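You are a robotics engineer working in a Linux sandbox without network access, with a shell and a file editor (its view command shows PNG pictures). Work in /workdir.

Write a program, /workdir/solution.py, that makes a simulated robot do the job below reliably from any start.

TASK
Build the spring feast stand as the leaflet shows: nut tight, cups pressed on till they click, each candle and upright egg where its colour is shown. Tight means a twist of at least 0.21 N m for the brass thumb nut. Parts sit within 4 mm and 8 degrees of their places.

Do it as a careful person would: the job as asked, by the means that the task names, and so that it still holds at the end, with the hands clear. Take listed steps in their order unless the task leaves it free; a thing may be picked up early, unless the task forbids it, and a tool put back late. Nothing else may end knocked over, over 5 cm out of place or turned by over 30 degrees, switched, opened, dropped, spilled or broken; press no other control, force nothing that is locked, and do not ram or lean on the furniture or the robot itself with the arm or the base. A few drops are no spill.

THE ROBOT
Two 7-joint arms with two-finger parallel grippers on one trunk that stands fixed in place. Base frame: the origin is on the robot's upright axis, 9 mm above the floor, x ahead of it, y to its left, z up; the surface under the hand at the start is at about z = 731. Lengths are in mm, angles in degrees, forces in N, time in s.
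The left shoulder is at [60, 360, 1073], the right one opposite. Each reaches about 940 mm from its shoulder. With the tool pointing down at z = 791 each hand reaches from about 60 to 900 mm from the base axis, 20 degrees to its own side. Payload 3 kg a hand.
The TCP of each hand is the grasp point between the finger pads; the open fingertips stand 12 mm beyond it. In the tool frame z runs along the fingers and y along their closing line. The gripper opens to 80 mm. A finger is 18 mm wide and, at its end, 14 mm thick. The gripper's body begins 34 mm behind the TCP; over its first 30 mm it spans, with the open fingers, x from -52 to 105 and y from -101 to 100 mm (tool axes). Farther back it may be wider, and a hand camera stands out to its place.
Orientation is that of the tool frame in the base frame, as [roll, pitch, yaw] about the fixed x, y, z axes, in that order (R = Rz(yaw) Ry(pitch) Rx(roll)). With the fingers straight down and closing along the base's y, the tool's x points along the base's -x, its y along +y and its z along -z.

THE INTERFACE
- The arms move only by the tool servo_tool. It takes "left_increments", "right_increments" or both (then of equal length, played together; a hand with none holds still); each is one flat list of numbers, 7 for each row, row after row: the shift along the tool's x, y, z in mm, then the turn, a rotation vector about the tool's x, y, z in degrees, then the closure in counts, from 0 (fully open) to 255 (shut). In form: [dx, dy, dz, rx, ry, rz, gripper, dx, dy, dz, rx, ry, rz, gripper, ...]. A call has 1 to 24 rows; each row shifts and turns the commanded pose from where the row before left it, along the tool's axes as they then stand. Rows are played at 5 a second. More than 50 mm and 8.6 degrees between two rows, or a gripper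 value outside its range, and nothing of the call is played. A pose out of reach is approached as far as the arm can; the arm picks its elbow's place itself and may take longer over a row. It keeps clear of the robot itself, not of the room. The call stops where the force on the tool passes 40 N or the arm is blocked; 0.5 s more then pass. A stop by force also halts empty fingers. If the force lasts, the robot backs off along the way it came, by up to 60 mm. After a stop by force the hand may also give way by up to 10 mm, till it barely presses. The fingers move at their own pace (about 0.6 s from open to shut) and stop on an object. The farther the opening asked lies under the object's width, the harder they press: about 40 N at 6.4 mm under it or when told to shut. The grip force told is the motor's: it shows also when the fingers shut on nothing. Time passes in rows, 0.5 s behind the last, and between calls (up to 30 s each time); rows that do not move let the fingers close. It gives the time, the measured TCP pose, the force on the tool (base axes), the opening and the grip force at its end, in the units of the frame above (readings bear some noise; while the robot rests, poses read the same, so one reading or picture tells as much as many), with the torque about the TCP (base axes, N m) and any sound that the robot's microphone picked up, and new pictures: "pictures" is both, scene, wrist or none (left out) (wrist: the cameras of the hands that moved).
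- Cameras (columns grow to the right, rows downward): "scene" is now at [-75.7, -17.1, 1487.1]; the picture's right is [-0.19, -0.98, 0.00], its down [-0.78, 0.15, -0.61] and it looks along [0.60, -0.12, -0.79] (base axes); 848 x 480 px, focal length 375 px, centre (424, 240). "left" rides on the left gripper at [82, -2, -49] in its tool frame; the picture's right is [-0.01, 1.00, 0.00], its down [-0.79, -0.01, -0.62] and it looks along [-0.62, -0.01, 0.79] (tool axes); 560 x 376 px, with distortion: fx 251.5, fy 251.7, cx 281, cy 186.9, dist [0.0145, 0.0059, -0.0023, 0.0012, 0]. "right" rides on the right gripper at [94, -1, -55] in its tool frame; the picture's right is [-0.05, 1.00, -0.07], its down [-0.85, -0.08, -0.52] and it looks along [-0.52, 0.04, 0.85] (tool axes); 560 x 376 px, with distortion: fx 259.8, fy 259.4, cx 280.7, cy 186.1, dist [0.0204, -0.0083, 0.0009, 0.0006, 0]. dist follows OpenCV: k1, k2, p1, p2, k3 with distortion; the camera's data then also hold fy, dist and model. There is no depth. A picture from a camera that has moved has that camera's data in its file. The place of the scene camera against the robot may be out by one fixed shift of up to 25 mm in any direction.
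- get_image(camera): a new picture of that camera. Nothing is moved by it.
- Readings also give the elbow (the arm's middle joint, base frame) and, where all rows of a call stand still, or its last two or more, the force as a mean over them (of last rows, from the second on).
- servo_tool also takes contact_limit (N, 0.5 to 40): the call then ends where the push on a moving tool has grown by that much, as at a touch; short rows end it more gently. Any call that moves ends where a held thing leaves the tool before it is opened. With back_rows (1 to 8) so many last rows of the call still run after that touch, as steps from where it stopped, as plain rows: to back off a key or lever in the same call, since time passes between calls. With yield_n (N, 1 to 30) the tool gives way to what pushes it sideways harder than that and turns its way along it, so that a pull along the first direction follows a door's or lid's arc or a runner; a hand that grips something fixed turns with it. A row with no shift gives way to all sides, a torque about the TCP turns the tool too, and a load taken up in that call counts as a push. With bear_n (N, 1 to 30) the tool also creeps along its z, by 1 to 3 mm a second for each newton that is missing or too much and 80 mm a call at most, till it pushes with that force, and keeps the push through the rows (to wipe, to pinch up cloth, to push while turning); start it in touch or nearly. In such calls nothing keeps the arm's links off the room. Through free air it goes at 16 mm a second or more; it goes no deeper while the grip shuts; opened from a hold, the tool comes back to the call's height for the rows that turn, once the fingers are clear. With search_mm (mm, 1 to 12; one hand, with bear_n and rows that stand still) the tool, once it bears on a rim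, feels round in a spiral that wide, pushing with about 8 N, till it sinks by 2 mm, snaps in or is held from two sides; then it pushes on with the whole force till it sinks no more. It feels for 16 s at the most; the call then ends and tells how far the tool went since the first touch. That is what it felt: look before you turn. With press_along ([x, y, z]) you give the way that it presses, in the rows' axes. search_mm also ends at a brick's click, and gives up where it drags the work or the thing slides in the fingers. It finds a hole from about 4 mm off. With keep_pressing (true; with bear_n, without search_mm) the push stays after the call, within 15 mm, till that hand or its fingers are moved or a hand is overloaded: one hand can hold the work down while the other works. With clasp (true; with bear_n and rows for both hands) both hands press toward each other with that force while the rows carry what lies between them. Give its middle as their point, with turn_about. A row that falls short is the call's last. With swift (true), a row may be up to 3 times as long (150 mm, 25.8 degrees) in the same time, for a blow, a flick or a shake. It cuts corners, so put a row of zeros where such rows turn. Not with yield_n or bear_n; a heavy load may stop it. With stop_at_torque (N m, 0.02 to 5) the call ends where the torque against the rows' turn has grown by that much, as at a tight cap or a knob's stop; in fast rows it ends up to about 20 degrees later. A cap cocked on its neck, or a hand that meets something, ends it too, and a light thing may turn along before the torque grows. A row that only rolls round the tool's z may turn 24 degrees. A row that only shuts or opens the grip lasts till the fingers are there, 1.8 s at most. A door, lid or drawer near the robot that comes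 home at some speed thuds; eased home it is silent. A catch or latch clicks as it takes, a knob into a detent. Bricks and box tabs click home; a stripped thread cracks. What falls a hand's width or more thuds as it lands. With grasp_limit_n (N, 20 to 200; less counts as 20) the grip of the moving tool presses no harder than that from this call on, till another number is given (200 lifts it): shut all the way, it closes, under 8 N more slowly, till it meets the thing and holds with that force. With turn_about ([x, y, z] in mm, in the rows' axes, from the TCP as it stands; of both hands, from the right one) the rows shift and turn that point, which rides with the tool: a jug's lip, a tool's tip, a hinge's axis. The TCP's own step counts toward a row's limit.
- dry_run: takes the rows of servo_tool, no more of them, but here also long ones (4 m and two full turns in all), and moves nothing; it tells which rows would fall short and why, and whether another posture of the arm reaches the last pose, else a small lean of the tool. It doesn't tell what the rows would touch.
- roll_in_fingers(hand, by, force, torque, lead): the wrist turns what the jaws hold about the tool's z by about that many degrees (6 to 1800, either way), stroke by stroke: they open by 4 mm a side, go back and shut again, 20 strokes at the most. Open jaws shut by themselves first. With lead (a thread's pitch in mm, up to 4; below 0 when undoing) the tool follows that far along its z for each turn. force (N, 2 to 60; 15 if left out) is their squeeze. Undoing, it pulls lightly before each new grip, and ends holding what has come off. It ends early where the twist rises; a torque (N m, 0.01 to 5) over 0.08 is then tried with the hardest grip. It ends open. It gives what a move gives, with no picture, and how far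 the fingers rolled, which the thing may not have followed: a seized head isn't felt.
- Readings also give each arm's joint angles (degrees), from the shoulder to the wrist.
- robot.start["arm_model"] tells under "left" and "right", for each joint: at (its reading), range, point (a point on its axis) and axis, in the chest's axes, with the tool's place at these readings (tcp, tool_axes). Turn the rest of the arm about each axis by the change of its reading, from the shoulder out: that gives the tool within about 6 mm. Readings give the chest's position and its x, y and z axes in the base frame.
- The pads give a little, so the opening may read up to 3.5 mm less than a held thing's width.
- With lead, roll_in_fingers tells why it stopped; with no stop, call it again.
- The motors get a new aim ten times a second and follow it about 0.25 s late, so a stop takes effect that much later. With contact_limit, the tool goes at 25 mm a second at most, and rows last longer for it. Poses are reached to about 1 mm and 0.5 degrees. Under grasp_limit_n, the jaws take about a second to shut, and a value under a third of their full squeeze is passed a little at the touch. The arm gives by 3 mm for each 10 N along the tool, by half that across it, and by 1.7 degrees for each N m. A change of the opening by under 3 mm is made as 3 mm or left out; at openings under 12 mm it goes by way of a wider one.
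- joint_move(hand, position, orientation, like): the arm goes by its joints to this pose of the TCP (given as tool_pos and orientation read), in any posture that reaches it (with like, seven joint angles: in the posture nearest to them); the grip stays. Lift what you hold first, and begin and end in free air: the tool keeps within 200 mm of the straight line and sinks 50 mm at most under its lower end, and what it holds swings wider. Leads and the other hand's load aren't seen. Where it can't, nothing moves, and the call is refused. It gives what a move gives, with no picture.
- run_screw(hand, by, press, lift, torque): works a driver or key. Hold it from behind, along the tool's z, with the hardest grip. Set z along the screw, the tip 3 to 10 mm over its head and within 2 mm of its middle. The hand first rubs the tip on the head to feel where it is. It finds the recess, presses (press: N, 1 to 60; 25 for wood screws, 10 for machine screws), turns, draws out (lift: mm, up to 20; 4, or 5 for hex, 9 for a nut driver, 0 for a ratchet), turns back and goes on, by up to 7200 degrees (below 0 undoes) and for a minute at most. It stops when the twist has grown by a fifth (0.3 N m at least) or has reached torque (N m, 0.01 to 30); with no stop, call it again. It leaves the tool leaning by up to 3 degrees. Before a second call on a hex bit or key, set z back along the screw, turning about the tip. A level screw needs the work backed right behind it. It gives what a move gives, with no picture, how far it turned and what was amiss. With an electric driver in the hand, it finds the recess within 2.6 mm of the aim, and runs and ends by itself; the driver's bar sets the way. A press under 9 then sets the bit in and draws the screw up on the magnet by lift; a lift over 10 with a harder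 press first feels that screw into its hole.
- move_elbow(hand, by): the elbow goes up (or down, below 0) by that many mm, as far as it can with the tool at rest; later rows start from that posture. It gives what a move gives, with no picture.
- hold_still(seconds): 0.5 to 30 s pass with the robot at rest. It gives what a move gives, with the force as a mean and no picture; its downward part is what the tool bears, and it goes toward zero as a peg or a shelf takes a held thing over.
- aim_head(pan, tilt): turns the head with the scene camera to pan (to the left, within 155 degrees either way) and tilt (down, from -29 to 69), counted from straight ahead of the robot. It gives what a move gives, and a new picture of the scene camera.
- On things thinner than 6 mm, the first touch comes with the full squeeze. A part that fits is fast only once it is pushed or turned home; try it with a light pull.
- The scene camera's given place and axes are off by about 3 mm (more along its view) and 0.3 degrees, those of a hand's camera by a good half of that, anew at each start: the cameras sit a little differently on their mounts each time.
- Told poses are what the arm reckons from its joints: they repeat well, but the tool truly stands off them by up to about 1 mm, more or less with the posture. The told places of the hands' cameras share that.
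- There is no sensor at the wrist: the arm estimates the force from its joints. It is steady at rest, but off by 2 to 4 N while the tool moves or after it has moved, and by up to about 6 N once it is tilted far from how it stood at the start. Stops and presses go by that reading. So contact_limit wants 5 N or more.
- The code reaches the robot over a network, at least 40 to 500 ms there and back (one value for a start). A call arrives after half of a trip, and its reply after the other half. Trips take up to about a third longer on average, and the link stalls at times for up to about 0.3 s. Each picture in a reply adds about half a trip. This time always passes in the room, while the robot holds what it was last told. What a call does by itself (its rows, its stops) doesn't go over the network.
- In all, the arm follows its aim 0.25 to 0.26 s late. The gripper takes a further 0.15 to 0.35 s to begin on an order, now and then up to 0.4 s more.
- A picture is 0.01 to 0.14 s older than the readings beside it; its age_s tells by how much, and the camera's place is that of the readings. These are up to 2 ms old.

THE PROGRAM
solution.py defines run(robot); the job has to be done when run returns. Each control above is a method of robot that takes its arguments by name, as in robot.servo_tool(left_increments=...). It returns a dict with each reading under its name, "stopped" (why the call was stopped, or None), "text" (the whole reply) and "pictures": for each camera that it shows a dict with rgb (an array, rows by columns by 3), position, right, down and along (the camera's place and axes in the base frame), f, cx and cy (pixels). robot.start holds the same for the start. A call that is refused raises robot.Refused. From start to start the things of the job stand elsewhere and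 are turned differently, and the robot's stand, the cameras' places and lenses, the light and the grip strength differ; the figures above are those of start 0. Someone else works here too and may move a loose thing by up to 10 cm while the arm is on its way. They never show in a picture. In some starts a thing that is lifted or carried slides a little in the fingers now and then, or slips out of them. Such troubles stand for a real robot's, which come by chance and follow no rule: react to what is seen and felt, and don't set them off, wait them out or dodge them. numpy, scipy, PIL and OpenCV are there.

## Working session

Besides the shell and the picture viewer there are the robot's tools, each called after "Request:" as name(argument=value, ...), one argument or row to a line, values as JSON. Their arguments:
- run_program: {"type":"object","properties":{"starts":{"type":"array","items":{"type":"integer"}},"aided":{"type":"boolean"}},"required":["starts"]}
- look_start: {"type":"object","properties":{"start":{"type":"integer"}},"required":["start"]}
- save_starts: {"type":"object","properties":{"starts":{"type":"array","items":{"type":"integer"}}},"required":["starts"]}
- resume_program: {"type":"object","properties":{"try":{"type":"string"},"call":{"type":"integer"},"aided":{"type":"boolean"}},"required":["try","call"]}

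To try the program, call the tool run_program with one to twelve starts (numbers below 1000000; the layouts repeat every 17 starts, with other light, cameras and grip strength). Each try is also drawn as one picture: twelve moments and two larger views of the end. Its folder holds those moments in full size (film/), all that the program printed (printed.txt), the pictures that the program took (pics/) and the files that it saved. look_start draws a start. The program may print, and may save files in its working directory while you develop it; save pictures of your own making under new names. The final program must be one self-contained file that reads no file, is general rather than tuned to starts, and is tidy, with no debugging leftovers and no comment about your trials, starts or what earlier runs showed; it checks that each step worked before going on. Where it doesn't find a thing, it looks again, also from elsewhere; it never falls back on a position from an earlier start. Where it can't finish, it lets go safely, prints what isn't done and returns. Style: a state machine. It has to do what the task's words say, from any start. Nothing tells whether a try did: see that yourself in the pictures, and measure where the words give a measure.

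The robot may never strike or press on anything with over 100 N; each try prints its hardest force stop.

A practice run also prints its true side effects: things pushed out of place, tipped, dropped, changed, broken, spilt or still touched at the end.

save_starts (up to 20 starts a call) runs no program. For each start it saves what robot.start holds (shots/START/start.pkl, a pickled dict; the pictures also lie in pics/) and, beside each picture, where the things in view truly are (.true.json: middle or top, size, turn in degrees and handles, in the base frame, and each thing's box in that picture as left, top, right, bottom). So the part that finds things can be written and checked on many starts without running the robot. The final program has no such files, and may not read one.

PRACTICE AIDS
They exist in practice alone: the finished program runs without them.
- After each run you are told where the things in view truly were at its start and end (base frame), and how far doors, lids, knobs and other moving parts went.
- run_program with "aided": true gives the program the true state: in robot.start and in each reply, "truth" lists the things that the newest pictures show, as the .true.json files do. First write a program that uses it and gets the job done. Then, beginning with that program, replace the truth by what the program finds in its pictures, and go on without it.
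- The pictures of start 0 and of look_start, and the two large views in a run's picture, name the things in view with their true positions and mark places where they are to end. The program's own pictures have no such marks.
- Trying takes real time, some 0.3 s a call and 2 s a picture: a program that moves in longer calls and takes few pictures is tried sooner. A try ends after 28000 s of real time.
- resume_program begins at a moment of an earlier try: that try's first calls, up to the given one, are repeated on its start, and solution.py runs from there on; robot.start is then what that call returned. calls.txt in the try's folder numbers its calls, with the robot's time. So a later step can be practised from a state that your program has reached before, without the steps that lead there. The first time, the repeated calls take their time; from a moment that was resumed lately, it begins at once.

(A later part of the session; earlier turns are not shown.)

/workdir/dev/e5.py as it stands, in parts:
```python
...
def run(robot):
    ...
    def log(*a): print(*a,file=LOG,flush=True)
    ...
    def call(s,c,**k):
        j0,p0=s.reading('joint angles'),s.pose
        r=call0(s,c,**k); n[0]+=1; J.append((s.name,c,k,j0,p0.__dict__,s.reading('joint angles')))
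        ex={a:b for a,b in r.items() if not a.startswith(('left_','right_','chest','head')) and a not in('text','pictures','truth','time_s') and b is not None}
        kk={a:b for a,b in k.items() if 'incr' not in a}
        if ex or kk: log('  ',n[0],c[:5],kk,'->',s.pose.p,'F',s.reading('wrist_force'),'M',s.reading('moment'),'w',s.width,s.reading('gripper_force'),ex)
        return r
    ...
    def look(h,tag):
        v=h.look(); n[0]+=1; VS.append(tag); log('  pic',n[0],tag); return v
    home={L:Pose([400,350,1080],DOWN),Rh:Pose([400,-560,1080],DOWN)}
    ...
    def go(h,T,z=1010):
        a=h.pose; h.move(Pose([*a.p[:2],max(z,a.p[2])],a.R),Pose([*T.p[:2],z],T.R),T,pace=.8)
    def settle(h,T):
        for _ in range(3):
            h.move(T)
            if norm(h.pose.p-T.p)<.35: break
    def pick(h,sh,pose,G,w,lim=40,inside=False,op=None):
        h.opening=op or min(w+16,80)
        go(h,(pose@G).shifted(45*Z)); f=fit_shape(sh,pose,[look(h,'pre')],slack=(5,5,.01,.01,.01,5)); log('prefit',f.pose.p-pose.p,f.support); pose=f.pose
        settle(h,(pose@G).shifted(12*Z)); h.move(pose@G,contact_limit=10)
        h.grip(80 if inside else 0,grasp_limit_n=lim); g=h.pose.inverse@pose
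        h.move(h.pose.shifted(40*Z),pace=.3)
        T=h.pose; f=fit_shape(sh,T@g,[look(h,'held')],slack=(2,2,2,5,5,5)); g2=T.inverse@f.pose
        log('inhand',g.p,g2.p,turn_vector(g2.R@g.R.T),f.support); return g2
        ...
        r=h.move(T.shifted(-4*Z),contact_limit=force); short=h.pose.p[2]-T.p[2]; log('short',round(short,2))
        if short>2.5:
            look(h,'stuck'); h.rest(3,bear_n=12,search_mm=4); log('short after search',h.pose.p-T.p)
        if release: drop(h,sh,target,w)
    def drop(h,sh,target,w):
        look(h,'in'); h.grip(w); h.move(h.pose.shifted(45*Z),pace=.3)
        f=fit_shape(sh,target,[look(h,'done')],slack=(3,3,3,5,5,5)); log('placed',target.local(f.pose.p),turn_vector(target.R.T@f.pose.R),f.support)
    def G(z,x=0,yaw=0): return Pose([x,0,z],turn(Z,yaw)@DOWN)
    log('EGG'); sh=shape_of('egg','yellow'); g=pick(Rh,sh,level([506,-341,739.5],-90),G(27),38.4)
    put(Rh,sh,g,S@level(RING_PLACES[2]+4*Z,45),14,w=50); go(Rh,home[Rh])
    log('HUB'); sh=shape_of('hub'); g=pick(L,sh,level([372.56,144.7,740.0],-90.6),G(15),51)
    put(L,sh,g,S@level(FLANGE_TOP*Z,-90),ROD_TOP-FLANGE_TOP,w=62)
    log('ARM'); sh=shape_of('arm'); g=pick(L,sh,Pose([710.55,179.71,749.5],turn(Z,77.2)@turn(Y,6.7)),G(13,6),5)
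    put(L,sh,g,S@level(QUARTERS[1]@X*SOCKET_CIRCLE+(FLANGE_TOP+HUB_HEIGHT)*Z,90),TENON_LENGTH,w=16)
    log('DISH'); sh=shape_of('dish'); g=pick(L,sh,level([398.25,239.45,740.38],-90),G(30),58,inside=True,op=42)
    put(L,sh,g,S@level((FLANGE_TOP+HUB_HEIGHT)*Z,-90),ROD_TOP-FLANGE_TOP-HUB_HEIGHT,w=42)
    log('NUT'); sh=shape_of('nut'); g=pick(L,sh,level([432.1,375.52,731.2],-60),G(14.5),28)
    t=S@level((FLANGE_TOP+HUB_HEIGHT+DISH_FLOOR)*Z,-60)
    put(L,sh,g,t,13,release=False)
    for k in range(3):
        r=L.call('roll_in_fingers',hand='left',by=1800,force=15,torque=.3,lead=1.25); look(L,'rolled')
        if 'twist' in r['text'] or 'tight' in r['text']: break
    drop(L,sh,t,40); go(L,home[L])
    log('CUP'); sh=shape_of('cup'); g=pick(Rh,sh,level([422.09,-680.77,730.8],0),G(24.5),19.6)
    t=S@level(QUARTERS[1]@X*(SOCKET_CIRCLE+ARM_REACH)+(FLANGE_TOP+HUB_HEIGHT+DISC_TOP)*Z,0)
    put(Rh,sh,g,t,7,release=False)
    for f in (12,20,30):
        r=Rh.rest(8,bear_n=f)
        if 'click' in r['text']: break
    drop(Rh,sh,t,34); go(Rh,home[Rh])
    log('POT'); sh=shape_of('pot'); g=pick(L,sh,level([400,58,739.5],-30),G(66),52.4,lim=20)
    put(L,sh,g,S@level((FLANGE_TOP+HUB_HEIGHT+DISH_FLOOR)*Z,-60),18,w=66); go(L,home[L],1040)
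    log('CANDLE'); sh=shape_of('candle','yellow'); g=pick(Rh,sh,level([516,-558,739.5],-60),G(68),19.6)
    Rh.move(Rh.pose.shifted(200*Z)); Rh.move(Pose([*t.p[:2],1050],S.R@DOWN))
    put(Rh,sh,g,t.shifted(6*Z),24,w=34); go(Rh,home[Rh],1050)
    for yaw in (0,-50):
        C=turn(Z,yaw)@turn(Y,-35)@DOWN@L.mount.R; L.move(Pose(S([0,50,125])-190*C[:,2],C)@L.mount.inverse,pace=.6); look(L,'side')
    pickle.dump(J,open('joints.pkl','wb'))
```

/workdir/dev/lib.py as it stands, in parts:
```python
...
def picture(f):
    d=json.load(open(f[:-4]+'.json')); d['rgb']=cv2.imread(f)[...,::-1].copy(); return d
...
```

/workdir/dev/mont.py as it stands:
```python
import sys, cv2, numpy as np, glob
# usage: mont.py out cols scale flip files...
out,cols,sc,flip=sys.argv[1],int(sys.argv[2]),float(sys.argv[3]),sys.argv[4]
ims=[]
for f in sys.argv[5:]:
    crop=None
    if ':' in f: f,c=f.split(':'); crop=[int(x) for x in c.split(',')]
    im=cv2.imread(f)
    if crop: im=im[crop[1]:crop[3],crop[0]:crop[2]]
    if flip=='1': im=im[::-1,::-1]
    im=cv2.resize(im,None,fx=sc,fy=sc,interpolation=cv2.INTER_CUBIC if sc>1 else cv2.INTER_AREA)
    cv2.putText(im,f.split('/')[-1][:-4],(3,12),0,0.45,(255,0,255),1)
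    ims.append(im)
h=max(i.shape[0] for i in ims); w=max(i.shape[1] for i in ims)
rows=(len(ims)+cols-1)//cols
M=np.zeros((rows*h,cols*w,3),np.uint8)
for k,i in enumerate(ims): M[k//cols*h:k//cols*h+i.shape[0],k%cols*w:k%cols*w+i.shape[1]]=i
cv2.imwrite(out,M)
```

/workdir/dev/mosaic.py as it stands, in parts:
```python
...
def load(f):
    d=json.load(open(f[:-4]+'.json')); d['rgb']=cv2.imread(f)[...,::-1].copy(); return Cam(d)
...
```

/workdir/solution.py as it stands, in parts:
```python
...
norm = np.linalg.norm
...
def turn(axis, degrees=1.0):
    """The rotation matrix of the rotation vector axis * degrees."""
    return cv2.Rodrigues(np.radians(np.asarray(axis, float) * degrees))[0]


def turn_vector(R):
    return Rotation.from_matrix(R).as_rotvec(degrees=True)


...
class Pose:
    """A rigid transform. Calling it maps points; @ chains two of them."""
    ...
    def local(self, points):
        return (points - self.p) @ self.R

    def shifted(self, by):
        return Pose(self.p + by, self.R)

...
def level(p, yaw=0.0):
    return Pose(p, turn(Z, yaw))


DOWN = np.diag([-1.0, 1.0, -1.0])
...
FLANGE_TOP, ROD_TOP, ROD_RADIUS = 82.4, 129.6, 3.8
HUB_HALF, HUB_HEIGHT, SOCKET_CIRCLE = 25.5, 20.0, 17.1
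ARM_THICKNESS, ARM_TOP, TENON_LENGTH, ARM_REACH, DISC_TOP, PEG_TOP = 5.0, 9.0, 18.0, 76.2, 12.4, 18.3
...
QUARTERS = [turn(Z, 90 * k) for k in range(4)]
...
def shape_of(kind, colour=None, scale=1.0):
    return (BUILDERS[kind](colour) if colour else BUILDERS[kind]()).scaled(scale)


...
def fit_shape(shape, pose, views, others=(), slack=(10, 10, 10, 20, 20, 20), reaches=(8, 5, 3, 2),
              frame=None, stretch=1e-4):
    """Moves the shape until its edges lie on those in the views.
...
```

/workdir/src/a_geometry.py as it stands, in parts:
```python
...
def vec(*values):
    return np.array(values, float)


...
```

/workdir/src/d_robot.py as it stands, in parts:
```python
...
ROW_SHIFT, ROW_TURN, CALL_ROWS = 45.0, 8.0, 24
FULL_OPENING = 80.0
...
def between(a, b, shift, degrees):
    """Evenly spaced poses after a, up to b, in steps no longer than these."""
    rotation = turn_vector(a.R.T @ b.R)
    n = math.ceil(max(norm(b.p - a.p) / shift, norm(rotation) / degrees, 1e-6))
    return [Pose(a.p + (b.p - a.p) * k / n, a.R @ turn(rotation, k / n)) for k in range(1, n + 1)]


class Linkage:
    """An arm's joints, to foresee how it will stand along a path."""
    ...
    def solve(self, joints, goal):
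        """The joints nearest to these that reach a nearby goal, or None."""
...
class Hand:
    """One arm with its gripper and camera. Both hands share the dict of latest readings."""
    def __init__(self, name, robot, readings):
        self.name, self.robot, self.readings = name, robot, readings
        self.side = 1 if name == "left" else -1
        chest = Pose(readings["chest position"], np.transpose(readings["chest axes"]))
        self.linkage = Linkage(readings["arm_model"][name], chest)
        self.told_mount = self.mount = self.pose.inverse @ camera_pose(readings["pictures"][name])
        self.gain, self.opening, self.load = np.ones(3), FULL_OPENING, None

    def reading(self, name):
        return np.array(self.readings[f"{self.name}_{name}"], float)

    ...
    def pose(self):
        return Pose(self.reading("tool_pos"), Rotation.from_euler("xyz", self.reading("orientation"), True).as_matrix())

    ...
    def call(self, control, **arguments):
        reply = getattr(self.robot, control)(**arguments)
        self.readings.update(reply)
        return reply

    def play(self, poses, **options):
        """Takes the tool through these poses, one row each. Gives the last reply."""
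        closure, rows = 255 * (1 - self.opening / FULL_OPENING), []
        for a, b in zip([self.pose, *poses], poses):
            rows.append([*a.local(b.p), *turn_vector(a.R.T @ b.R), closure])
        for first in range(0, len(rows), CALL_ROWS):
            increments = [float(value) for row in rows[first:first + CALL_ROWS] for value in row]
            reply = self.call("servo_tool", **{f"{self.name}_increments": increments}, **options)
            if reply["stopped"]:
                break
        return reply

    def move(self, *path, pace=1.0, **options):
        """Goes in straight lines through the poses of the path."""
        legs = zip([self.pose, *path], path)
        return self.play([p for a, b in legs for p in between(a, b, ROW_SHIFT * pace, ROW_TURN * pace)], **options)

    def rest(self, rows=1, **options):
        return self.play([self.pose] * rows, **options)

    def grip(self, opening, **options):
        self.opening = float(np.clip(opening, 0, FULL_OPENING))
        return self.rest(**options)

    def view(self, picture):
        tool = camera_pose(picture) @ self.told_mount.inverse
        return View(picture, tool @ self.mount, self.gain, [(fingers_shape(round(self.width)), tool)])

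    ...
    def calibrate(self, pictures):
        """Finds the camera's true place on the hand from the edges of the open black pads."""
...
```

View /workdir/v/a.png

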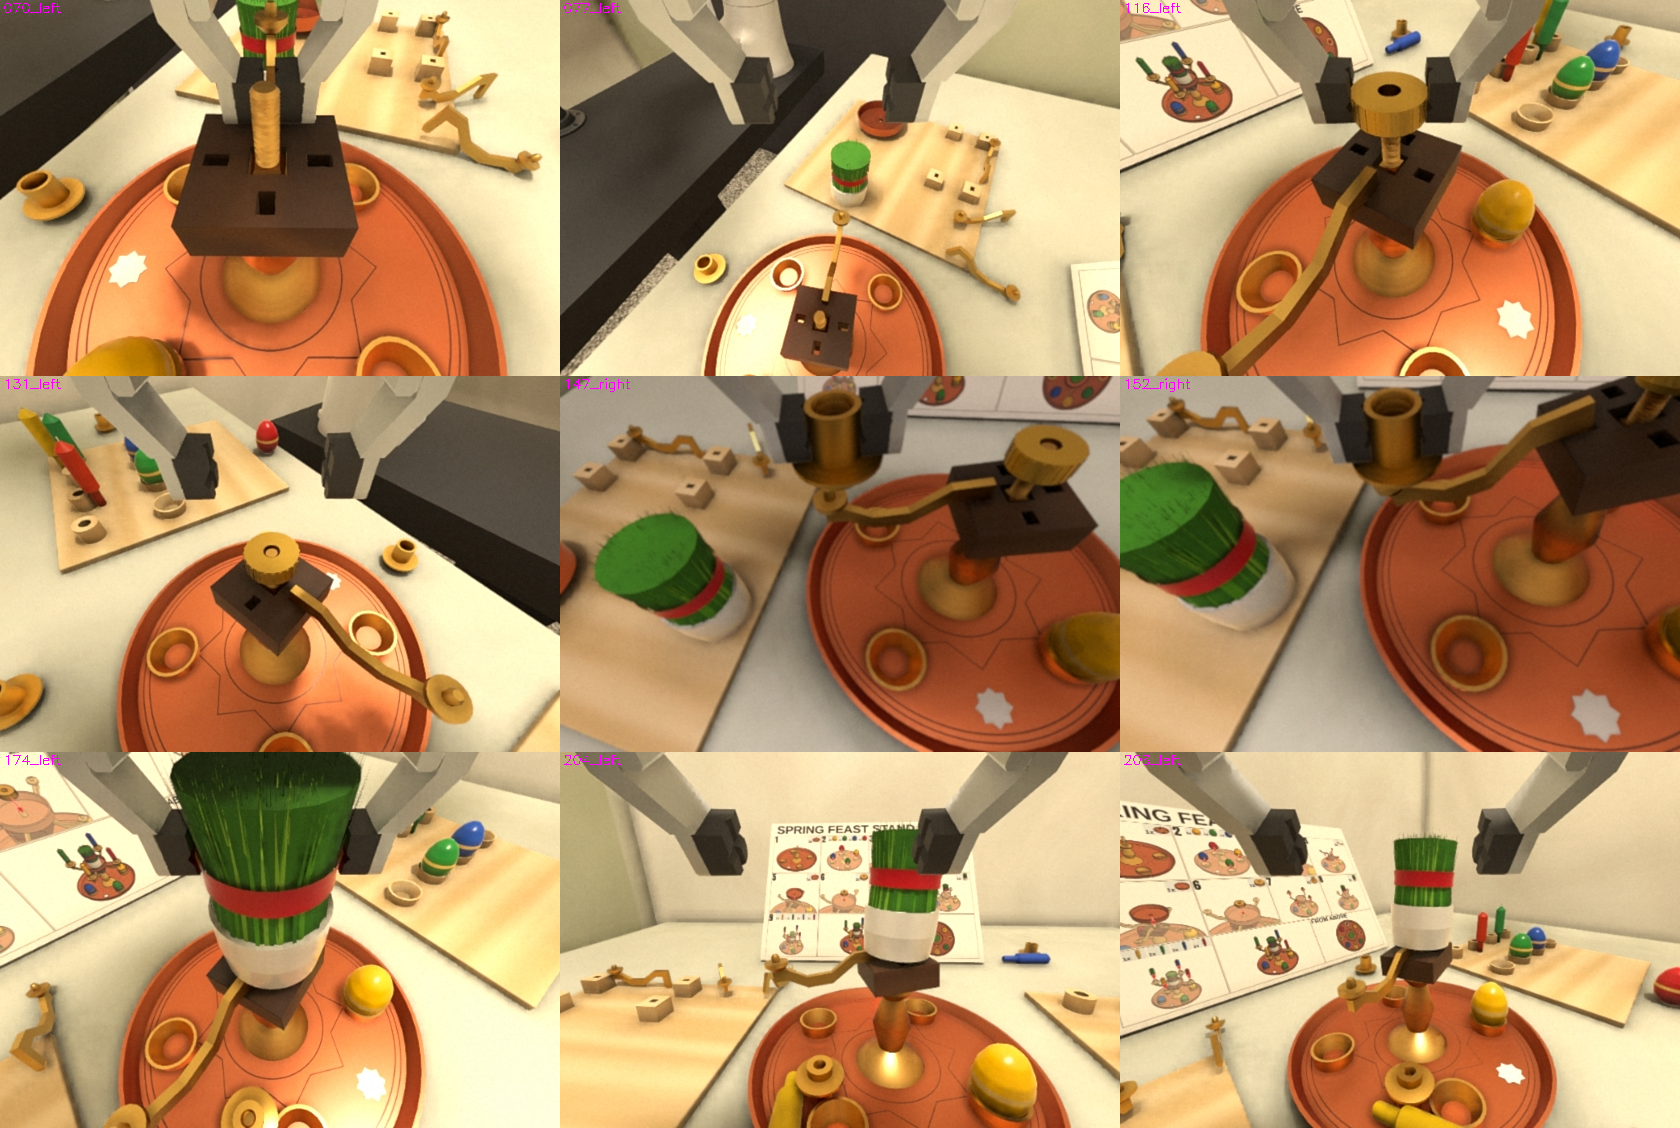

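```bash
cd /workdir
python - <<'E'
s=open('src/d_robot.py').read()
s=s.replace("""        self.gain, self.opening, self.load = np.ones(3), FULL_OPENING, None
""","""        self.gain, self.opening, self.load, self.aim = np.ones(3), FULL_OPENING, None, self.pose
""")
s=s.replace("""        self.readings.update(reply)
        return reply
""","""        self.readings.update(reply)
        self.aim = self.pose
        return reply
""")
a=s.index("    def play(");b=s.index("    def grip(")
s=s[:a]+'''    def play(self, poses, **options):
        """Takes the tool through these poses, one row each. Gives the last reply."""
        closure, rows = 255 * (1 - self.opening / FULL_OPENING), []
        for a, b in zip([self.aim, *poses], poses):
            rows.append([*a.local(b.p), *turn_vector(a.R.T @ b.R), closure])
        for first in range(0, len(rows), CALL_ROWS):
            increments = [float(value) for row in rows[first:first + CALL_ROWS] for value in row]
            reply = self.call("servo_tool", **{f"{self.name}_increments": increments}, **options)
            if reply["stopped"]:
                return reply
        scatter = poses[-1].p - self.pose.p
        if norm(scatter) < 2:  # the tool settles a little beside its aim, differently each time
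            self.aim = Pose(poses[-1].p - 0.25 * scatter, self.pose.R)
        return reply

    def move(self, *path, pace=1.0, **options):
        """Goes in straight lines through the poses of the path."""
        legs = zip([self.aim, *path], path)
        return self.play([p for a, b in legs for p in between(a, b, ROW_SHIFT * pace, ROW_TURN * pace)], **options)

    def rest(self, rows=1, **options):
        return self.play([self.aim] * rows, **options)

'''+s[b:]
open('src/d_robot.py','w').write(s)
s=open('dev/e5.py').read()
s=s.replace("""        ex={a:b for a,b in r.items() if not a.startswith(('left_','right_','chest','head'))""","""        ex={a[:22]:(b[:60] if isinstance(b,str) else b) for a,b in r.items() if 'allow' not in a and not a.startswith(('left_','right_','chest','head','stopped in'))""")
s=s.replace("log('  ',n[0],c[:5],kk,'->',s.pose.p,'F',s.reading('wrist_force'),'M',s.reading('moment'),'w',s.width,s.reading('gripper_force'),ex)","log('  ',n[0],*kk.items(),s.pose.p,'F',s.reading('wrist_force'),'w',s.width,s.reading('gripper_force'),ex or '')")
s=s.replace("; log('  pic',n[0],tag)","; cv2.imwrite(f'p{n[0]}{tag}.png',v.raw[...,::-1])")
s=s.replace("for _ in range(3):\n            h.move(T)","for _ in range(1):\n            h.move(T)")
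s=s.replace("slack=(2,2,2,5,5,5)","slack=(2,2,.01,1,1,3)")
a=s.index("    log('EGG')");b=s.index("    log('HUB')"); s=s[:a]+s[b:]
s=s.replace("QUARTERS[1]@X*SOCKET_CIRCLE+(FLANGE_TOP+HUB_HEIGHT)*Z,90)","QUARTERS[3]@X*SOCKET_CIRCLE+(FLANGE_TOP+HUB_HEIGHT)*Z,-90)")
s=s.replace("for k in range(3):\n        r=L.call('roll_in_fingers',hand='left',by=1800,force=15,torque=.3,lead=1.25); look(L,'rolled')",
"for k in range(7):\n        r=L.call('roll_in_fingers',hand='left',by=540,force=15,torque=.3,lead=1.25); L.opening=L.width; f=fit_shape(sh,L.pose@g,[look(L,'rolled')],slack=(2,2,2,.1,.1,.1)); log('nut',f.pose.p,L.pose.tilt,L.pose.yaw,L.reading('joint angles'))\n        L.move(Pose([*t.p[:2],L.pose.p[2]],turn(Z,L.pose.yaw+180)@DOWN))")
s=s.replace("""    t=S@level(QUARTERS[1]@X*(SOCKET_CIRCLE+ARM_REACH)+(FLANGE_TOP+HUB_HEIGHT+DISC_TOP)*Z,0)
""","""    A=S@level(QUARTERS[3]@X*SOCKET_CIRCLE+(FLANGE_TOP+HUB_HEIGHT)*Z,-90); t=A@level([ARM_REACH,0,DISC_TOP],90); vs=[]
    for d in ([50,30,50],[-10,20,30]): go(Rh,(t@g.inverse).shifted(d),930); vs.append(look(Rh,'arm'))
    f=fit_shape(shape_of('arm'),A,vs,reaches=(20,14,8,5,3,2)); log('arm',A.local(f.pose.p),turn_vector(A.R.T@f.pose.R),f.support); t=f.pose@level([ARM_REACH,0,DISC_TOP],90)
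""")
s=s.replace("S([0,50,125])","S([0,-30,125])").replace("for yaw in (0,-50)","for yaw in (0,20)")
open('dev/e5.py','w').write(s)
E
cat src/*.py dev/e5.py > solution.py
```

```text
(no output)
```

Request:
run_program(
  starts=[0],
)

```text
start 0: the program ran to its end; ended at 522 s after 153 calls; force stops 0; side effects: kh candle1 was dropped, not set down; picture: runs/008_start0/film.png
truly, at the start (base frame, mm): copper feast stand middle [446.0, -135.0, 795.0], turned -78.0 degrees; walnut hub block middle [372.0, 144.0, 749.0], turned -91.0 degrees; copper top dish middle [398.0, 239.0, 753.0], turned -64.0 degrees; ribboned wheat pot middle [400.0, 58.0, 783.0], turned -112.0 degrees; brass candle arm middle [719.0, 219.0, 744.0], turned 77.0 degrees; red feast candle middle [502.0, -433.0, 781.0], turned -96.0 degrees; red wooden egg middle [232.0, -415.0, 756.0], turned 89.0 degrees; brass candle arm middle [592.0, 84.0, 752.0], turned -151.0 degrees; blue feast candle middle [521.0, -397.0, 781.0], turned -153.0 degrees; blue wooden egg middle [416.0, -495.0, 767.0], turned 162.0 degrees; brass candle arm middle [595.0, 203.0, 756.0], turned 83.0 degrees; green feast candle middle [497.0, -524.0, 781.0], turned 23.0 degrees; green wooden egg middle [426.0, -429.0, 767.0], turned 81.0 degrees; brass candle arm middle [597.0, 2.0, 749.0], turned -14.0 degrees; yellow feast candle middle [516.0, -558.0, 781.0], turned 126.0 degrees; yellow wooden egg middle [506.0, -341.0, 765.0], turned -114.0 degrees
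truly, at the end (base frame, mm): copper feast stand middle [462.0, -131.0, 795.0], turned -37.0 degrees; walnut hub block middle [462.0, -131.0, 824.0], turned -38.0 degrees; copper top dish middle [462.0, -131.0, 848.0], turned -33.0 degrees; ribboned wheat pot middle [461.0, -128.0, 891.0], turned -108.0 degrees; brass candle arm middle [508.0, -166.0, 833.0], turned -38.0 degrees; red feast candle middle [502.0, -433.0, 781.0], turned -96.0 degrees; red wooden egg middle [232.0, -415.0, 756.0], turned 89.0 degrees; brass candle arm middle [592.0, 84.0, 752.0], turned -151.0 degrees; blue feast candle middle [521.0, -397.0, 781.0], turned -153.0 degrees; blue wooden egg middle [416.0, -495.0, 767.0], turned 162.0 degrees; brass candle arm middle [595.0, 203.0, 756.0], turned 84.0 degrees; green feast candle middle [497.0, -524.0, 781.0], turned 23.0 degrees; green wooden egg middle [426.0, -429.0, 767.0], turned 81.0 degrees; brass candle arm middle [597.0, 2.0, 749.0], turned -13.0 degrees; yellow feast candle middle [418.0, -204.0, 745.0], turned 58.0 degrees; yellow wooden egg middle [506.0, -341.0, 765.0], turned -114.0 degrees
```

```bash
cd /workdir && cut -c1-260 runs/008_start0/log.txt; ls runs/008_start0 | sort -V | tr '\n' ' '
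```

```text
HUB
prefit [-0.36  0.5  -0.  ] 0.8575092182519082
   6 ('contact_limit', 10) [371.  146.  754.5] F [-1.5  0.2  0. ] w 66.9 0.0 
   7 ('grasp_limit_n', 40) [370.9 146.1 754.5] F [-1.5  0.2  0. ] w 51.0 39.6 
inhand [-0.92  1.34 14.5 ] [-0.83 -0.11 14.5 ] [0.72 0.33 0.43] 0.6250955420509937
   13 ('contact_limit', 8) [ 446.3 -133.8  829.2] F [-2.5  0.   0.3] w 51.0 39.6 {'stopped': 'stopped in row 2 (left hand): the force on the tool changed '}
short 0.12
placed [ 0.43 -0.41 -0.23] [-0.36 -0.2  -0.25] 0.7856238117808312
ARM
prefit [-0.16 -0.34 -0.  ] 0.703165999091859
   22 ('contact_limit', 10) [712.4 186.9 762.4] F [-1.8  1.  -0.1] w 20.7 0.1 
   23 ('grasp_limit_n', 40) [712.5 187.  762.4] F [-1.7  0.9  0. ] w 4.2 39.5 
inhand [ 6.3   0.32 13.76] [ 5.57 -0.13 13.87] [-0.1  -0.29  0.04] 0.5924450963471836
   30 ('contact_limit', 8) [ 451.7 -158.   847.5] F [-2.5  1.2  0.2] w 4.2 40.0 {'stopped': 'stopped in row 1 (left hand): the force on the tool changed '}
short -0.9
placed [-2.14  0.48  0.31] [ 1.25  3.35 -0.57] 0.5117091824005858
DISH
prefit [-0.19  0.48 -0.  ] 0.9402855765340393
   38 ('contact_limit', 10) [397.2 239.8 770.1] F [-1.1  0.3 -0.5] w 42.0 0.1 
   39 ('grasp_limit_n', 40) [397.2 239.9 769.8] F [-1.1  0.5 -1.6] w 61.5 0.0 
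inhand [-0.19  0.96 29.42] [ 0.34 -0.75 29.43] [-0.2   0.54 -0.09] 0.6425959387381286
   45 ('contact_limit', 8) [ 447.7 -134.9  864.2] F [-1.3  1.   0.4] w 63.3 0.0 {'stopped': 'stopped in row 1 (left hand): the force on the tool changed '}
short 0.2
placed [-3.37  0.04  0.16] [-0.12  0.54  0.04] 0.8148551745754606
NUT
prefit [-0.15 -0.4  -0.  ] 0.8405598607650488
   54 ('contact_limit', 10) [432.8 374.9 745.9] F [-0.8  0.7  0.3] w 42.3 0.1 
   55 ('grasp_limit_n', 40) [432.8 374.9 745.8] F [-0.6  0.7  0.3] w 26.4 40.0 
inhand [ 0.72 -0.68 14.59] [ 0.88 -0.48 14.59] [-0.31  0.6  -0.35] 0.9760977967713016
   62 ('contact_limit', 8) [ 447.5 -136.   875.2] F [-1.3  0.3  0.4] w 26.4 40.2 {'stopped': 'stopped in row 1 (left hand): the force on the tool changed '}
short 11.22
   64 ('bear_n', 12) ('search_mm', 4) [ 442.2 -130.2  870.2] F [-6.  -4.2  8.1] w 26.1 39.4 {'the left tool went sin': [-5.5, 6.0, -5.2]}
short after search [-4.83  5.16  6.22]
   65 ('hand', 'left') ('by', 540) ('force', 15) ('torque', 0.3) ('lead', 1.25) [ 440.9 -128.7  869.1] F [-0.3  0.9  0.4] w 41.4 0.1 {'fingers rolled': 540.0, 'strokes': 4}
nut [ 441.99 -129.73  855.41] 178.20000000000007 -48.9 [  12.    35.8   42.4  111.7  -34.7   43.9 -154.7]
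   68 ('hand', 'left') ('by', 540) ('force', 15) ('torque', 0.3) ('lead', 1.25) [ 441.  -128.6  867.4] F [-1.2  0.5  0.1] w 41.4 0.0 {'fingers rolled': 540.0, 'strokes': 4}
nut [ 441.28 -128.64  852.91] 179.50000146217383 -49.599999999999994 [  10.1   38.3   45.4  109.7  -37.    48.  -154.1]
   71 ('hand', 'left') ('by', 540) ('force', 15) ('torque', 0.3) ('lead', 1.25) [ 441.8 -128.3  865.3] F [-1.2  0.8  0.7] w 41.4 0.0 {'fingers rolled': 540.0, 'strokes': 4}
nut [ 441.6  -128.05  850.79] 179.49009829756065 -50.300000000000004 [   8.7   39.6   46.9  109.3  -38.2   48.6 -154.4]
   74 ('hand', 'left') ('by', 540) ('force', 15) ('torque', 0.3) ('lead', 1.25) [ 441.6 -128.2  863.7] F [-1.5  1.8 -1.2] w 41.4 0.0 {'fingers rolled': 540.0, 'strokes': 4}
nut [ 441.63 -128.11  849.31] 179.60000000000053 -50.60000000000001 [   8.3   39.6   47.1  110.   -39.4   47.5 -153.8]
   77 ('hand', 'left') ('by', 540) ('force', 15) ('torque', 0.3) ('lead', 1.25) [ 444.  -126.   863.3] F [-0.8  2.2  1. ] w 40.8 0.1 {'fingers rolled': 282.0, 'strokes': 9}
nut [ 443.72 -126.14  848.11] 179.85857867966234 -121.9 [ -12.7   89.6   89.5  105.7  -89.7   89.5 -208.9]
   80 ('hand', 'left') ('by', 540) ('force', 15) ('torque', 0.3) ('lead', 1.25) [ 442.1 -127.9  864.7] F [-0.7  1.4 -1.3] w 55.5 0.0 {'stopped': 'the force on the tool changed by as much as was asked; the c', 'fingers rolled': 47.0, 'strokes': 1}
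nut [ 442.79 -125.72  851.6 ] 179.23842562932379 35.2 [-10.6  71.3  78.1 106.5 -75.6  74.  -52.8]
   83 ('hand', 'left') ('by', 540) ('force', 15) ('torque', 0.3) ('lead', 1.25) [ 445.6 -134.6  865.6] F [-0.7 -0.2  0.8] w 53.7 0.1 {'stopped': 'the force on the tool changed by as much as was asked; the c', 'fingers rolled': 21.0, 'strokes': 1}
nut [ 446.44 -133.64  849.47] 179.50000146217383 14.000000000000002 [ -5.9  59.6  68.8 105.8 -63.9  63.7 -77.9]
placed [ 0.63  0.97 -1.97] [ 8.58 -3.72 -0.31] 0.21305308570721415
   90 [ 413.3  209.4 1009.9] F [-0.6  2.4  0.3] w 39.6 0.0 {'stopped': 'stopped in row 23 (left hand): the arm was blocked; the comm', 'the left forearm leant': '', 'hardest press of base,': '45 N', 'stops so far': 1}
CUP
   91 [ 421.3 -680.7  800. ] F [-0.2  0.2  0.8] w 35.7 0.0 {'hardest press of base,': '45 N', 'stops so far': 1}
prefit [-0.41 -0.05 -0.  ] 0.9962267905549677
   93 [ 421.6 -680.6  767.5] F [ 0.  -0.9  1.7] w 35.7 0.1 {'hardest press of base,': '45 N', 'stops so far': 1}
   94 ('contact_limit', 10) [ 421.3 -681.   755.3] F [0.2 0.6 0.3] w 35.7 0.1 {'hardest press of base,': '45 N', 'stops so far': 1}
   95 ('grasp_limit_n', 40) [ 421.3 -681.   755.3] F [0.1 0.6 0.2] w 19.2 39.7 {'hardest press of base,': '45 N', 'stops so far': 1}
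   96 [ 422.  -680.6  795.3] F [ 1.5  0.6 -0.5] w 19.2 39.7 {'hardest press of base,': '45 N', 'stops so far': 1}
inhand [-0.34  0.18 24.5 ] [ 0.89 -0.05 24.5 ] [-0.22  0.11  0.04] 0.8176441740285278
   98 [ 515.5 -195.7  921.7] F [-0.5  0.   0.2] w 19.2 39.7 {'hardest press of base,': '45 N', 'stops so far': 1}
   100 [ 455.5 -205.8  901.4] F [0.5 0.1 0. ] w 19.2 40.2 {'hardest press of base,': '45 N', 'stops so far': 1}
arm [ 2.46 -1.58  0.37] [13.86 -4.68  2.11] 0.05251431067394087
   102 [ 458.3 -227.2  889.2] F [ 1.  -0.3  1.4] w 19.2 39.8 {'hardest press of base,': '45 N', 'stops so far': 1}
   103 [ 458.  -226.9  889.2] F [ 1.1 -1.1  0.8] w 19.2 39.9 {'hardest press of base,': '45 N', 'stops so far': 1}
   105 ('contact_limit', 8) [ 458.2 -227.7  872.7] F [ 0.8 -0.4  0.6] w 19.2 39.8 {'hardest press of base,': '45 N', 'stops so far': 1}
short -4.62
   106 ('bear_n', 12) [ 464.2 -228.3  849. ] F [-0.5 -0.4 -0.3] w 19.2 39.7 {'hardest press of base,': '45 N', 'stops so far': 1}
   107 ('bear_n', 20) [ 467.7 -226.3  834.9] F [-2.9  2.  20. ] w 19.2 40.0 {'hardest press of base,': '45 N', 'stops so far': 1}
   108 ('bear_n', 30) [ 467.9 -226.4  833.2] F [-4.4  5.8 25.9] w 19.2 40.4 {'hardest press of base,': '45 N', 'stops so far': 1}
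   110 [ 467.9 -226.5  833. ] F [-8.1  3.7 30. ] w 34.2 0.0 {'hardest press of base,': '45 N', 'stops so far': 1}
   111 [ 469.3 -226.   871.1] F [-0.4 -0.8  0.2] w 34.2 0.2 {'hardest press of base,': '45 N', 'stops so far': 1}
placed [0.88 1.93 0.24] [4.4  0.48 0.07] 0.13027194869949868
   113 [ 400.4 -559.9 1081.4] F [-1.2 -0.4  0.3] w 34.2 0.1 {'hardest press of base,': '45 N', 'stops so far': 1}
POT
   114 [399.6  58.3 850.4] F [-0.3  1.4  0.1] w 68.7 0.1 {'hardest press of base,': '45 N', 'stops so far': 1}
prefit [-0.1  -0.28  0.  ] 0.4494277026738543
   116 [399.5  57.5 817.3] F [-0.4  2.8  0.4] w 68.7 0.1 {'hardest press of base,': '45 N', 'stops so far': 1}
   117 ('contact_limit', 10) [400.1  56.9 805.4] F [0.3 2.1 1.4] w 68.7 0.0 {'hardest press of base,': '45 N', 'stops so far': 1}
   118 ('grasp_limit_n', 20) [399.9  56.9 805.3] F [0.2 2.  1.5] w 51.9 20.2 {'hardest press of base,': '45 N', 'stops so far': 1}
   119 [400.   56.4 845.5] F [-0.5 -0.8 -2.3] w 51.9 20.4 {'hardest press of base,': '45 N', 'stops so far': 1}
inhand [ 0.62  0.71 65.8 ] [ 2.04 -0.04 65.79] [-0.06 -0.19  1.61] 0.512484018049866
   121 [ 446.9 -136.9  938.5] F [-1.2  1.1 -0.5] w 51.9 19.8 {'hardest press of base,': '45 N', 'stops so far': 1}
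   122 [ 447.4 -137.1  937.7] F [-1.1  1.5 -0.7] w 51.9 20.0 {'hardest press of base,': '45 N', 'stops so far': 1}
   124 ('contact_limit', 8) [ 447.2 -137.2  927.5] F [-0.8  1.3  0.8] w 51.9 19.4 {'stopped': 'stopped in row 1 (left hand): the force on the tool changed ', 'hardest press of base,': '45 N', 'stops so far': 1}
short 12.33
   126 ('bear_n', 12) ('search_mm', 4) [ 447.  -137.4  926.1] F [ 0.6 -1.1  6.7] w 51.6 18.6 {'the left tool went sin': [-0.3, -0.2, -1.5], 'hardest press of base,': '45 N', 'stops so far': 1}
short after search [-0.71 -0.79 10.93]
   128 [ 447.1 -137.3  926. ] F [-0.4  1.4  0.6] w 65.7 0.2 {'hardest press of base,': '45 N', 'stops so far': 1}
   129 [ 446.6 -135.6  966.2] F [-0.9  1.5  0.4] w 65.7 0.1 {'hardest press of base,': '45 N', 'stops so far': 1}
placed [ 0.94 -1.47  0.93] [-2.29 -0.85 -0.09] 0.1381910495535863
   131 [ 400.   349.4 1080.5] F [0.3 2.7 0.1] w 65.7 0.1 {'hardest press of base,': '45 N', 'stops so far': 1}
CANDLE
   132 [ 515.9 -557.3  853.3] F [0.  0.3 0.9] w 34.2 0.1 {'hardest press of base,': '45 N', 'stops so far': 1}
prefit [ 0.26  0.28 -0.  ] 0.5977014399487188
   134 [ 516.2 -557.6  820.7] F [-0.6 -0.5  0.1] w 34.2 0.0 {'hardest press of base,': '45 N', 'stops so far': 1}
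   135 ('contact_limit', 10) [ 516.2 -557.4  807.8] F [-0.6 -0.1  0.9] w 34.2 0.1 {'hardest press of base,': '45 N', 'stops so far': 1}
   136 ('grasp_limit_n', 40) [ 516.1 -557.3  807.7] F [-0.6 -0.3  1.1] w 19.8 39.8 {'hardest press of base,': '45 N', 'stops so far': 1}
   137 [ 515.7 -556.5  847.6] F [-0.5  0.5  0.7] w 19.8 40.3 {'hardest press of base,': '45 N', 'stops so far': 1}
inhand [-0.33  0.03 68.2 ] [-1.98 -0.22 68.2 ] [ 0.03 -0.08 -0.01] 0.8196755491721704
   139 [ 515.1 -556.9 1047.6] F [ 0.3 -0.1 -0.1] w 19.8 40.1 {'hardest press of base,': '45 N', 'stops so far': 1}
   140 [ 464.  -229.1 1050.5] F [ 0.8 -1.1  0.4] w 19.8 40.3 {'hardest press of base,': '45 N', 'stops so far': 1}
   141 [ 445.2 -227.2  954.3] F [-0.8 -1.   1.6] w 19.8 40.0 {'hardest press of base,': '45 N', 'stops so far': 1}
   142 [ 445.  -227.3  954.4] F [-0.1 -0.6  1. ] w 19.8 40.0 {'hardest press of base,': '45 N', 'stops so far': 1}
   144 ('contact_limit', 8) [ 444.7 -227.9  921. ] F [-0.7 -1.   1.4] w 19.8 40.0 {'hardest press of base,': '45 N', 'stops so far': 1}
short -3.92
   146 [ 444.7 -227.9  921.1] F [-0.6 -1.2  1.5] w 33.6 0.0 {'heard': 'thud', 'hardest press of base,': '45 N', 'stops so far': 1}
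   147 [ 444.9 -227.8  965.7] F [0.1 0.4 0. ] w 33.6 0.0 {'hardest press of base,': '45 N', 'stops so far': 1}
placed [ 1.49 -1.48 -0.  ] [-1.91 -2.18 -0.02] 0.12620368250440986
   149 [ 401.3 -558.8 1081.4] F [0.5 0.9 0.2] w 33.6 0.0 {'hardest press of base,': '45 N', 'stops so far': 1}
   150 [ 365.9 -160.8  921.6] F [-1.2  1.   0.3] w 65.7 0.1 {'hardest press of base,': '45 N', 'stops so far': 1}
   152 [ 370.5 -190.4  922.3] F [-2.4  1.3  0.6] w 65.7 0.0 {'hardest press of base,': '45 N', 'stops so far': 1}
calls.txt film film.png joints.pkl log.txt p4pre.png p9held.png p12over.png p14in.png p17done.png p20pre.png p25held.png p29over.png p31in.png p34done.png p36pre.png p41held.png p44over.png p46in.png p49done.png p52pre.png p57held.png p61over.png p63stuck.png p66rolled.png p69rolled.png p72rolled.png p75rolled.png p78rolled.png p81rolled.png p84rolled.png p86in.png p89done.png p92pre.png p97held.png p99arm.png p101arm.png p104over.png p109in.png p112done.png p115pre.png p120held.png p123over.png p125stuck.png p127in.png p130done.png p133pre.png p138held.png p143over.png p145in.png p148done.png p151side.png p153side.png pics printed.txt solution.py 
```

```bash
cd /workdir
P=runs/008_start0; python dev/mont.py v/a.png 3 1 1 $P/p29over.png $P/p34done.png $P/p41held.png $P/p44over.png $P/p46in.png $P/p61over.png $P/p75rolled.png $P/p151side.png $P/p153side.png
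```

```text
(no output)
```

View /workdir/v/a.png

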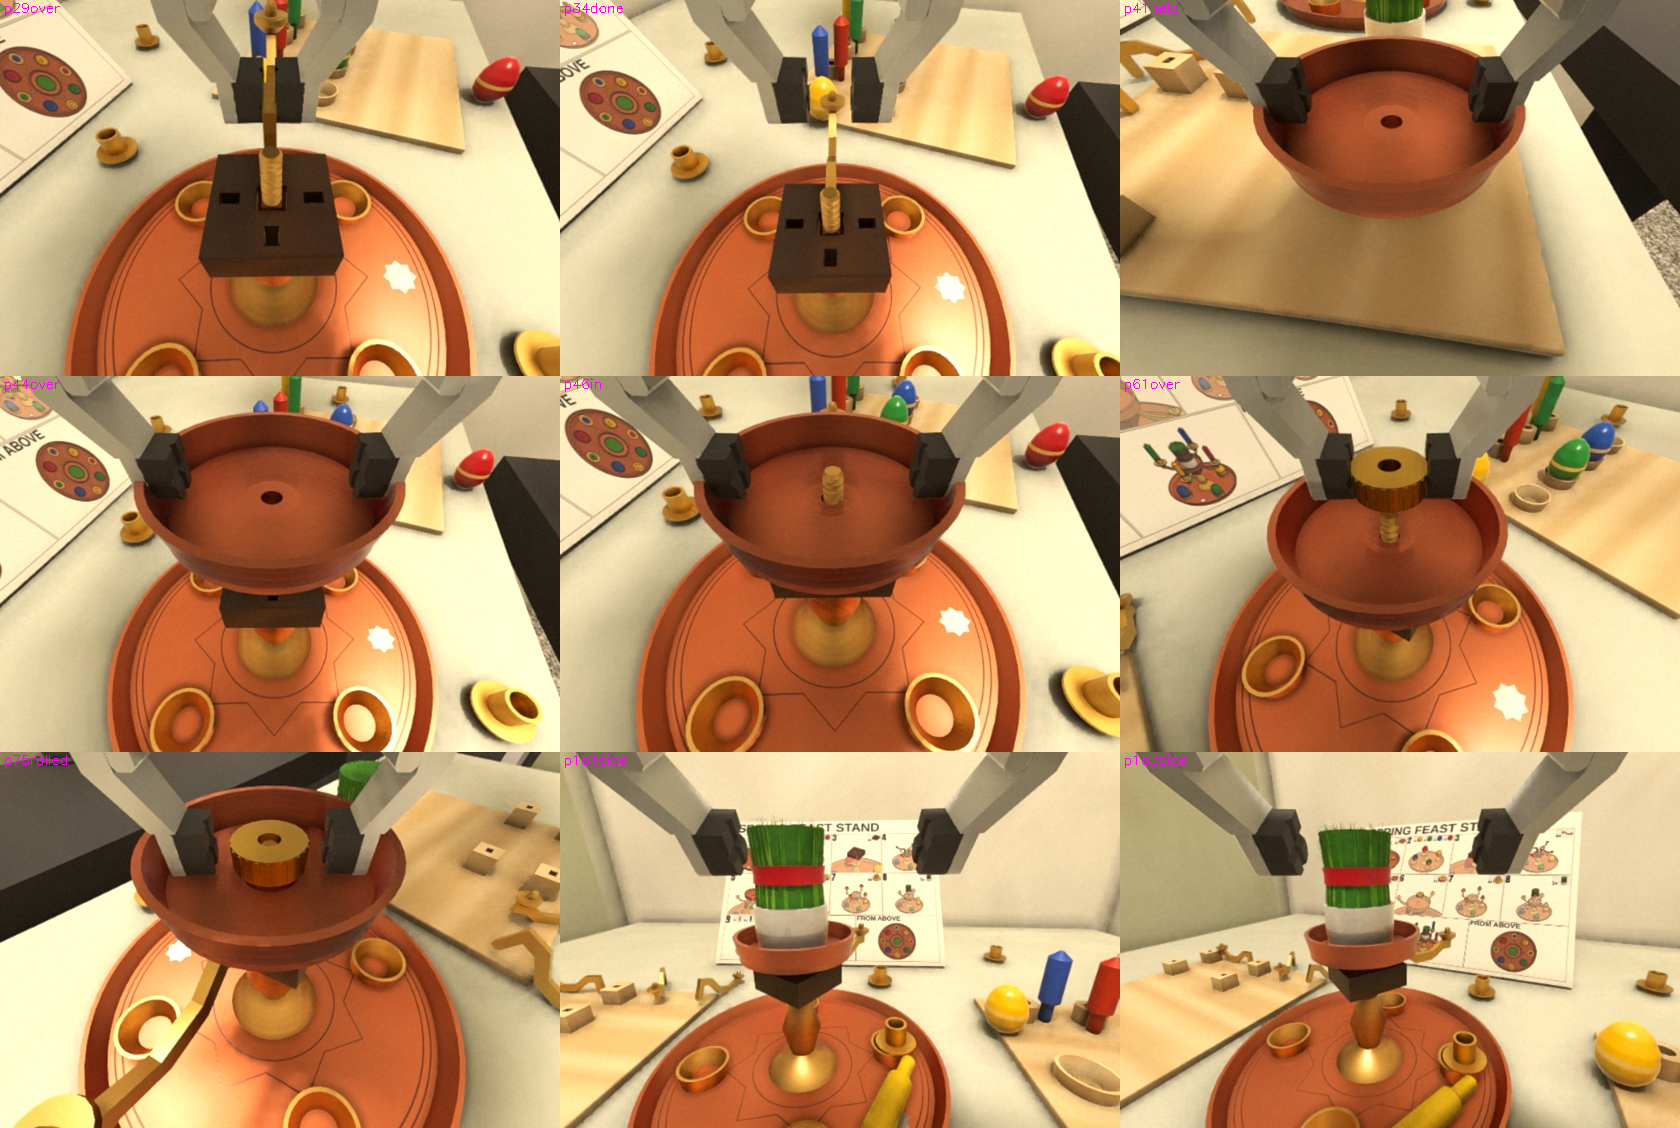

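```bash
cd /workdir && cat > dev/t4.py <<'E'
exec(open('/workdir/dev/lib.py').read())
st=pickle.load(open(f'shots/0/start.pkl','rb')); H=Hand('left',None,st); H.calibrate([st['pictures']['left']]); H.gain=vec(.87,.95,1.25)
S=level([446.23,-135.23,732.18],12.2)
tags=sorted(glob.glob('runs/008_start0/p*[a-z].png'),key=lambda f:int(''.join(c for c in f.split('/')[-1] if c.isdigit())))
for f,t in list(zip(sorted(glob.glob('runs/008_start0/pics/*left.png'))[1:],tags))[:24]:
    if 'pre' in t or 'held' in t: continue
    v=H.view(picture(f)); n=int(''.join(c for c in t.split('/')[-1] if c.isdigit()))
    oth=[(shape_of('hub'),S@level(82.4*Z))]+([(shape_of('dish'),S@level(102.4*Z))] if n>45 else [])
    F=fit_shape(shape_of('stand'),S,[v],oth,slack=(5,5,.01,.01,.01,5)); S=F.pose
    F2=fit_shape(shape_of('stand'),S,[v],oth,slack=(5,5,5,.01,.01,5))
    print(t[16:],S.p,round(S.yaw,1),round(F.support,2),F2.pose.p)
J=pickle.load(open('runs/007_start0/joints.pkl','rb'))
HH={h:Hand(h,None,st) for h in('left','right')}
for h,c,k,j0,p0,j1 in J:
    if c!='servo_tool': continue
    rows=np.reshape(k[h+'_increments'],(-1,7)); P=Pose(**p0); j=j0
    if np.abs(j1-j0).max()<25: continue
    for r in rows:
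        P=P@Pose(r[:3],turn(r[3:6]))
        if j is not None: j=HH[h].linkage.solve(j,P)
    print(h[0],j1.round(),None if j is None else (j-j1).round())
E
python dev/t4.py
```

```text
p12over.png [ 446.01 -135.15  732.18] 12.0 0.86 [ 446.   -135.12  732.33]
p14in.png [ 445.87 -135.36  732.18] 12.0 0.91 [ 445.88 -135.35  732.19]
p17done.png [ 445.58 -135.26  732.18] 12.0 0.91 [ 445.56 -135.23  732.31]
p29over.png [ 445.87 -135.5   732.18] 12.1 0.89 [ 445.83 -135.48  732.3 ]
p31in.png [ 446.03 -135.64  732.18] 12.0 0.85 [ 446.03 -135.63  732.21]
p34done.png [ 445.87 -135.34  732.18] 12.1 0.88 [ 445.84 -135.31  732.33]
p44over.png [ 445.95 -135.34  732.18] 12.1 0.68 [ 445.92 -135.28  732.5 ]
p46in.png [ 445.93 -135.4   732.18] 12.1 0.9 [ 445.83 -135.37  732.5 ]
p49done.png [ 445.24 -131.97  732.18] 11.8 0.86 [ 445.18 -131.93  732.63]
p61over.png [ 445.44 -132.15  732.18] 11.8 0.95 [ 445.32 -132.12  732.56]
p63stuck.png [ 445.48 -132.12  732.18] 11.8 0.93 [ 445.47 -132.12  732.18]
p66rolled.png [ 441.62 -128.73  732.18] 11.5 0.59 [ 441.5  -128.77  732.62]
p69rolled.png [ 441.51 -128.53  732.18] 11.4 0.8 [ 441.52 -128.58  732.47]
p72rolled.png [ 441.95 -128.15  732.18] 11.3 0.79 [ 441.96 -128.17  732.27]
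p75rolled.png [ 441.66 -127.75  732.18] 11.3 0.78 [ 441.66 -127.79  732.38]
p78rolled.png [ 443.55 -126.62  732.18] 9.1 0.79 [ 443.55 -126.63  732.29]
l [  8. -39.  -5. 153.  -4.  65.   5.] [ 0.  0. -0. -0. -0.  0.  0.]
r [-13. -29. -16. 145.  -9.  63. -23.] [-0.  0. -0.  0.  0. -0. -0.]
r [-13.  15.  13. 147. -11.  19. 100.] [-1.  0.  1. -0. -1.  0.  1.]
r [  9. -25.  10. 154.   5.  50.  -9.] [ 0. -0. -0.  0. -0. -0.  0.]
r [ 18.  14.   4. 160.  -8.   5. -25.] [-1. -0.  0. -0. -2.  0.  1.]
r [-17. -28. -13. 145.  -7.  63. -24.] [-2.  1.  2. -0.  1.  0. -1.]
l [ 39.  10.  -4. 159.   4.  11. -59.] [ 2.  0. -2.  0.  1. -0. -1.]
l [ 49.  27.   3. 110.  -2.  42. -24.] [-1.  0.  1. -0. -1.  0.  1.]
l [ 36.  22. -18.  99.  14.  62.  58.] [-0. -1.  0.  1. -0. -1.  0.]
l [114.  63. -74. 110.  68.  67. 114.] None
l [ 114.   94. -110.  108.   87.  110.  119.] None
l [ 116.   64. -116.  148.   55.   82.  -70.] None
l [  84.   47.  -70.  152.   82.   44. -116.] [-1. -2.  1.  0. -1. -1.  0.]
l [115.  69. -86. 104.  70.  80. -34.] [ 0. -1.  1.  0. -1. -1.  0.]
l [-14. -34.  16. 160.  11.  54.  -7.] [-1. -0.  1.  0.  1.  0. -1.]
r [-23.  22. -16. 139.  17.  21. -53.] [ 1.  0. -1.  0.  1.  0. -1.]
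r [ 13.  -7.  28. 136.   4.  50.  26.] [ 1. -0. -1.  0. -0. -0.  0.]
r [-15. -28. -14. 145.  -8.  63. -24.] [-1.  0.  2. -0.  1.  0. -1.]
l [  3.  12.  36. 146. -16.  26.  23.] [-4.  1.  4. -0. -2.  0.  1.]
l [ 13.  29.  44. 108. -26.  52.  21.] [-3.  2.  3. -0. -2.  1.  1.]
l [-17. -39.  17. 153.  12.  66.  -9.] [-1. -1.  1.  0.  1.  1. -0.]
r [-18.  14.  -5. 138.   3.  28.  35.] [-1. -0.  1.  0. -0. -0.  0.]
r [-17.  -7.  -6. 131.  -1.  57.  35.] [-0.  0.  0. -0.  0.  0. -0.]
r [ 14. -11.  26. 133.   5.  57.  24.] [ 2.  0. -2. -0. -0.  0.  0.]
r [-13. -29. -16. 145.  -9.  63. -23.] [-1.  0.  1. -0.  0. -0. -0.]
l [-36. -43. 104. 141.  25.  18.  54.] [ 0.  0. -0.  0. -1. -0.  1.]
l [-92.  -7. 135. 156. -28. -18.  24.] [ 0.  0.  0.  0.  2.  0. -1.]
```

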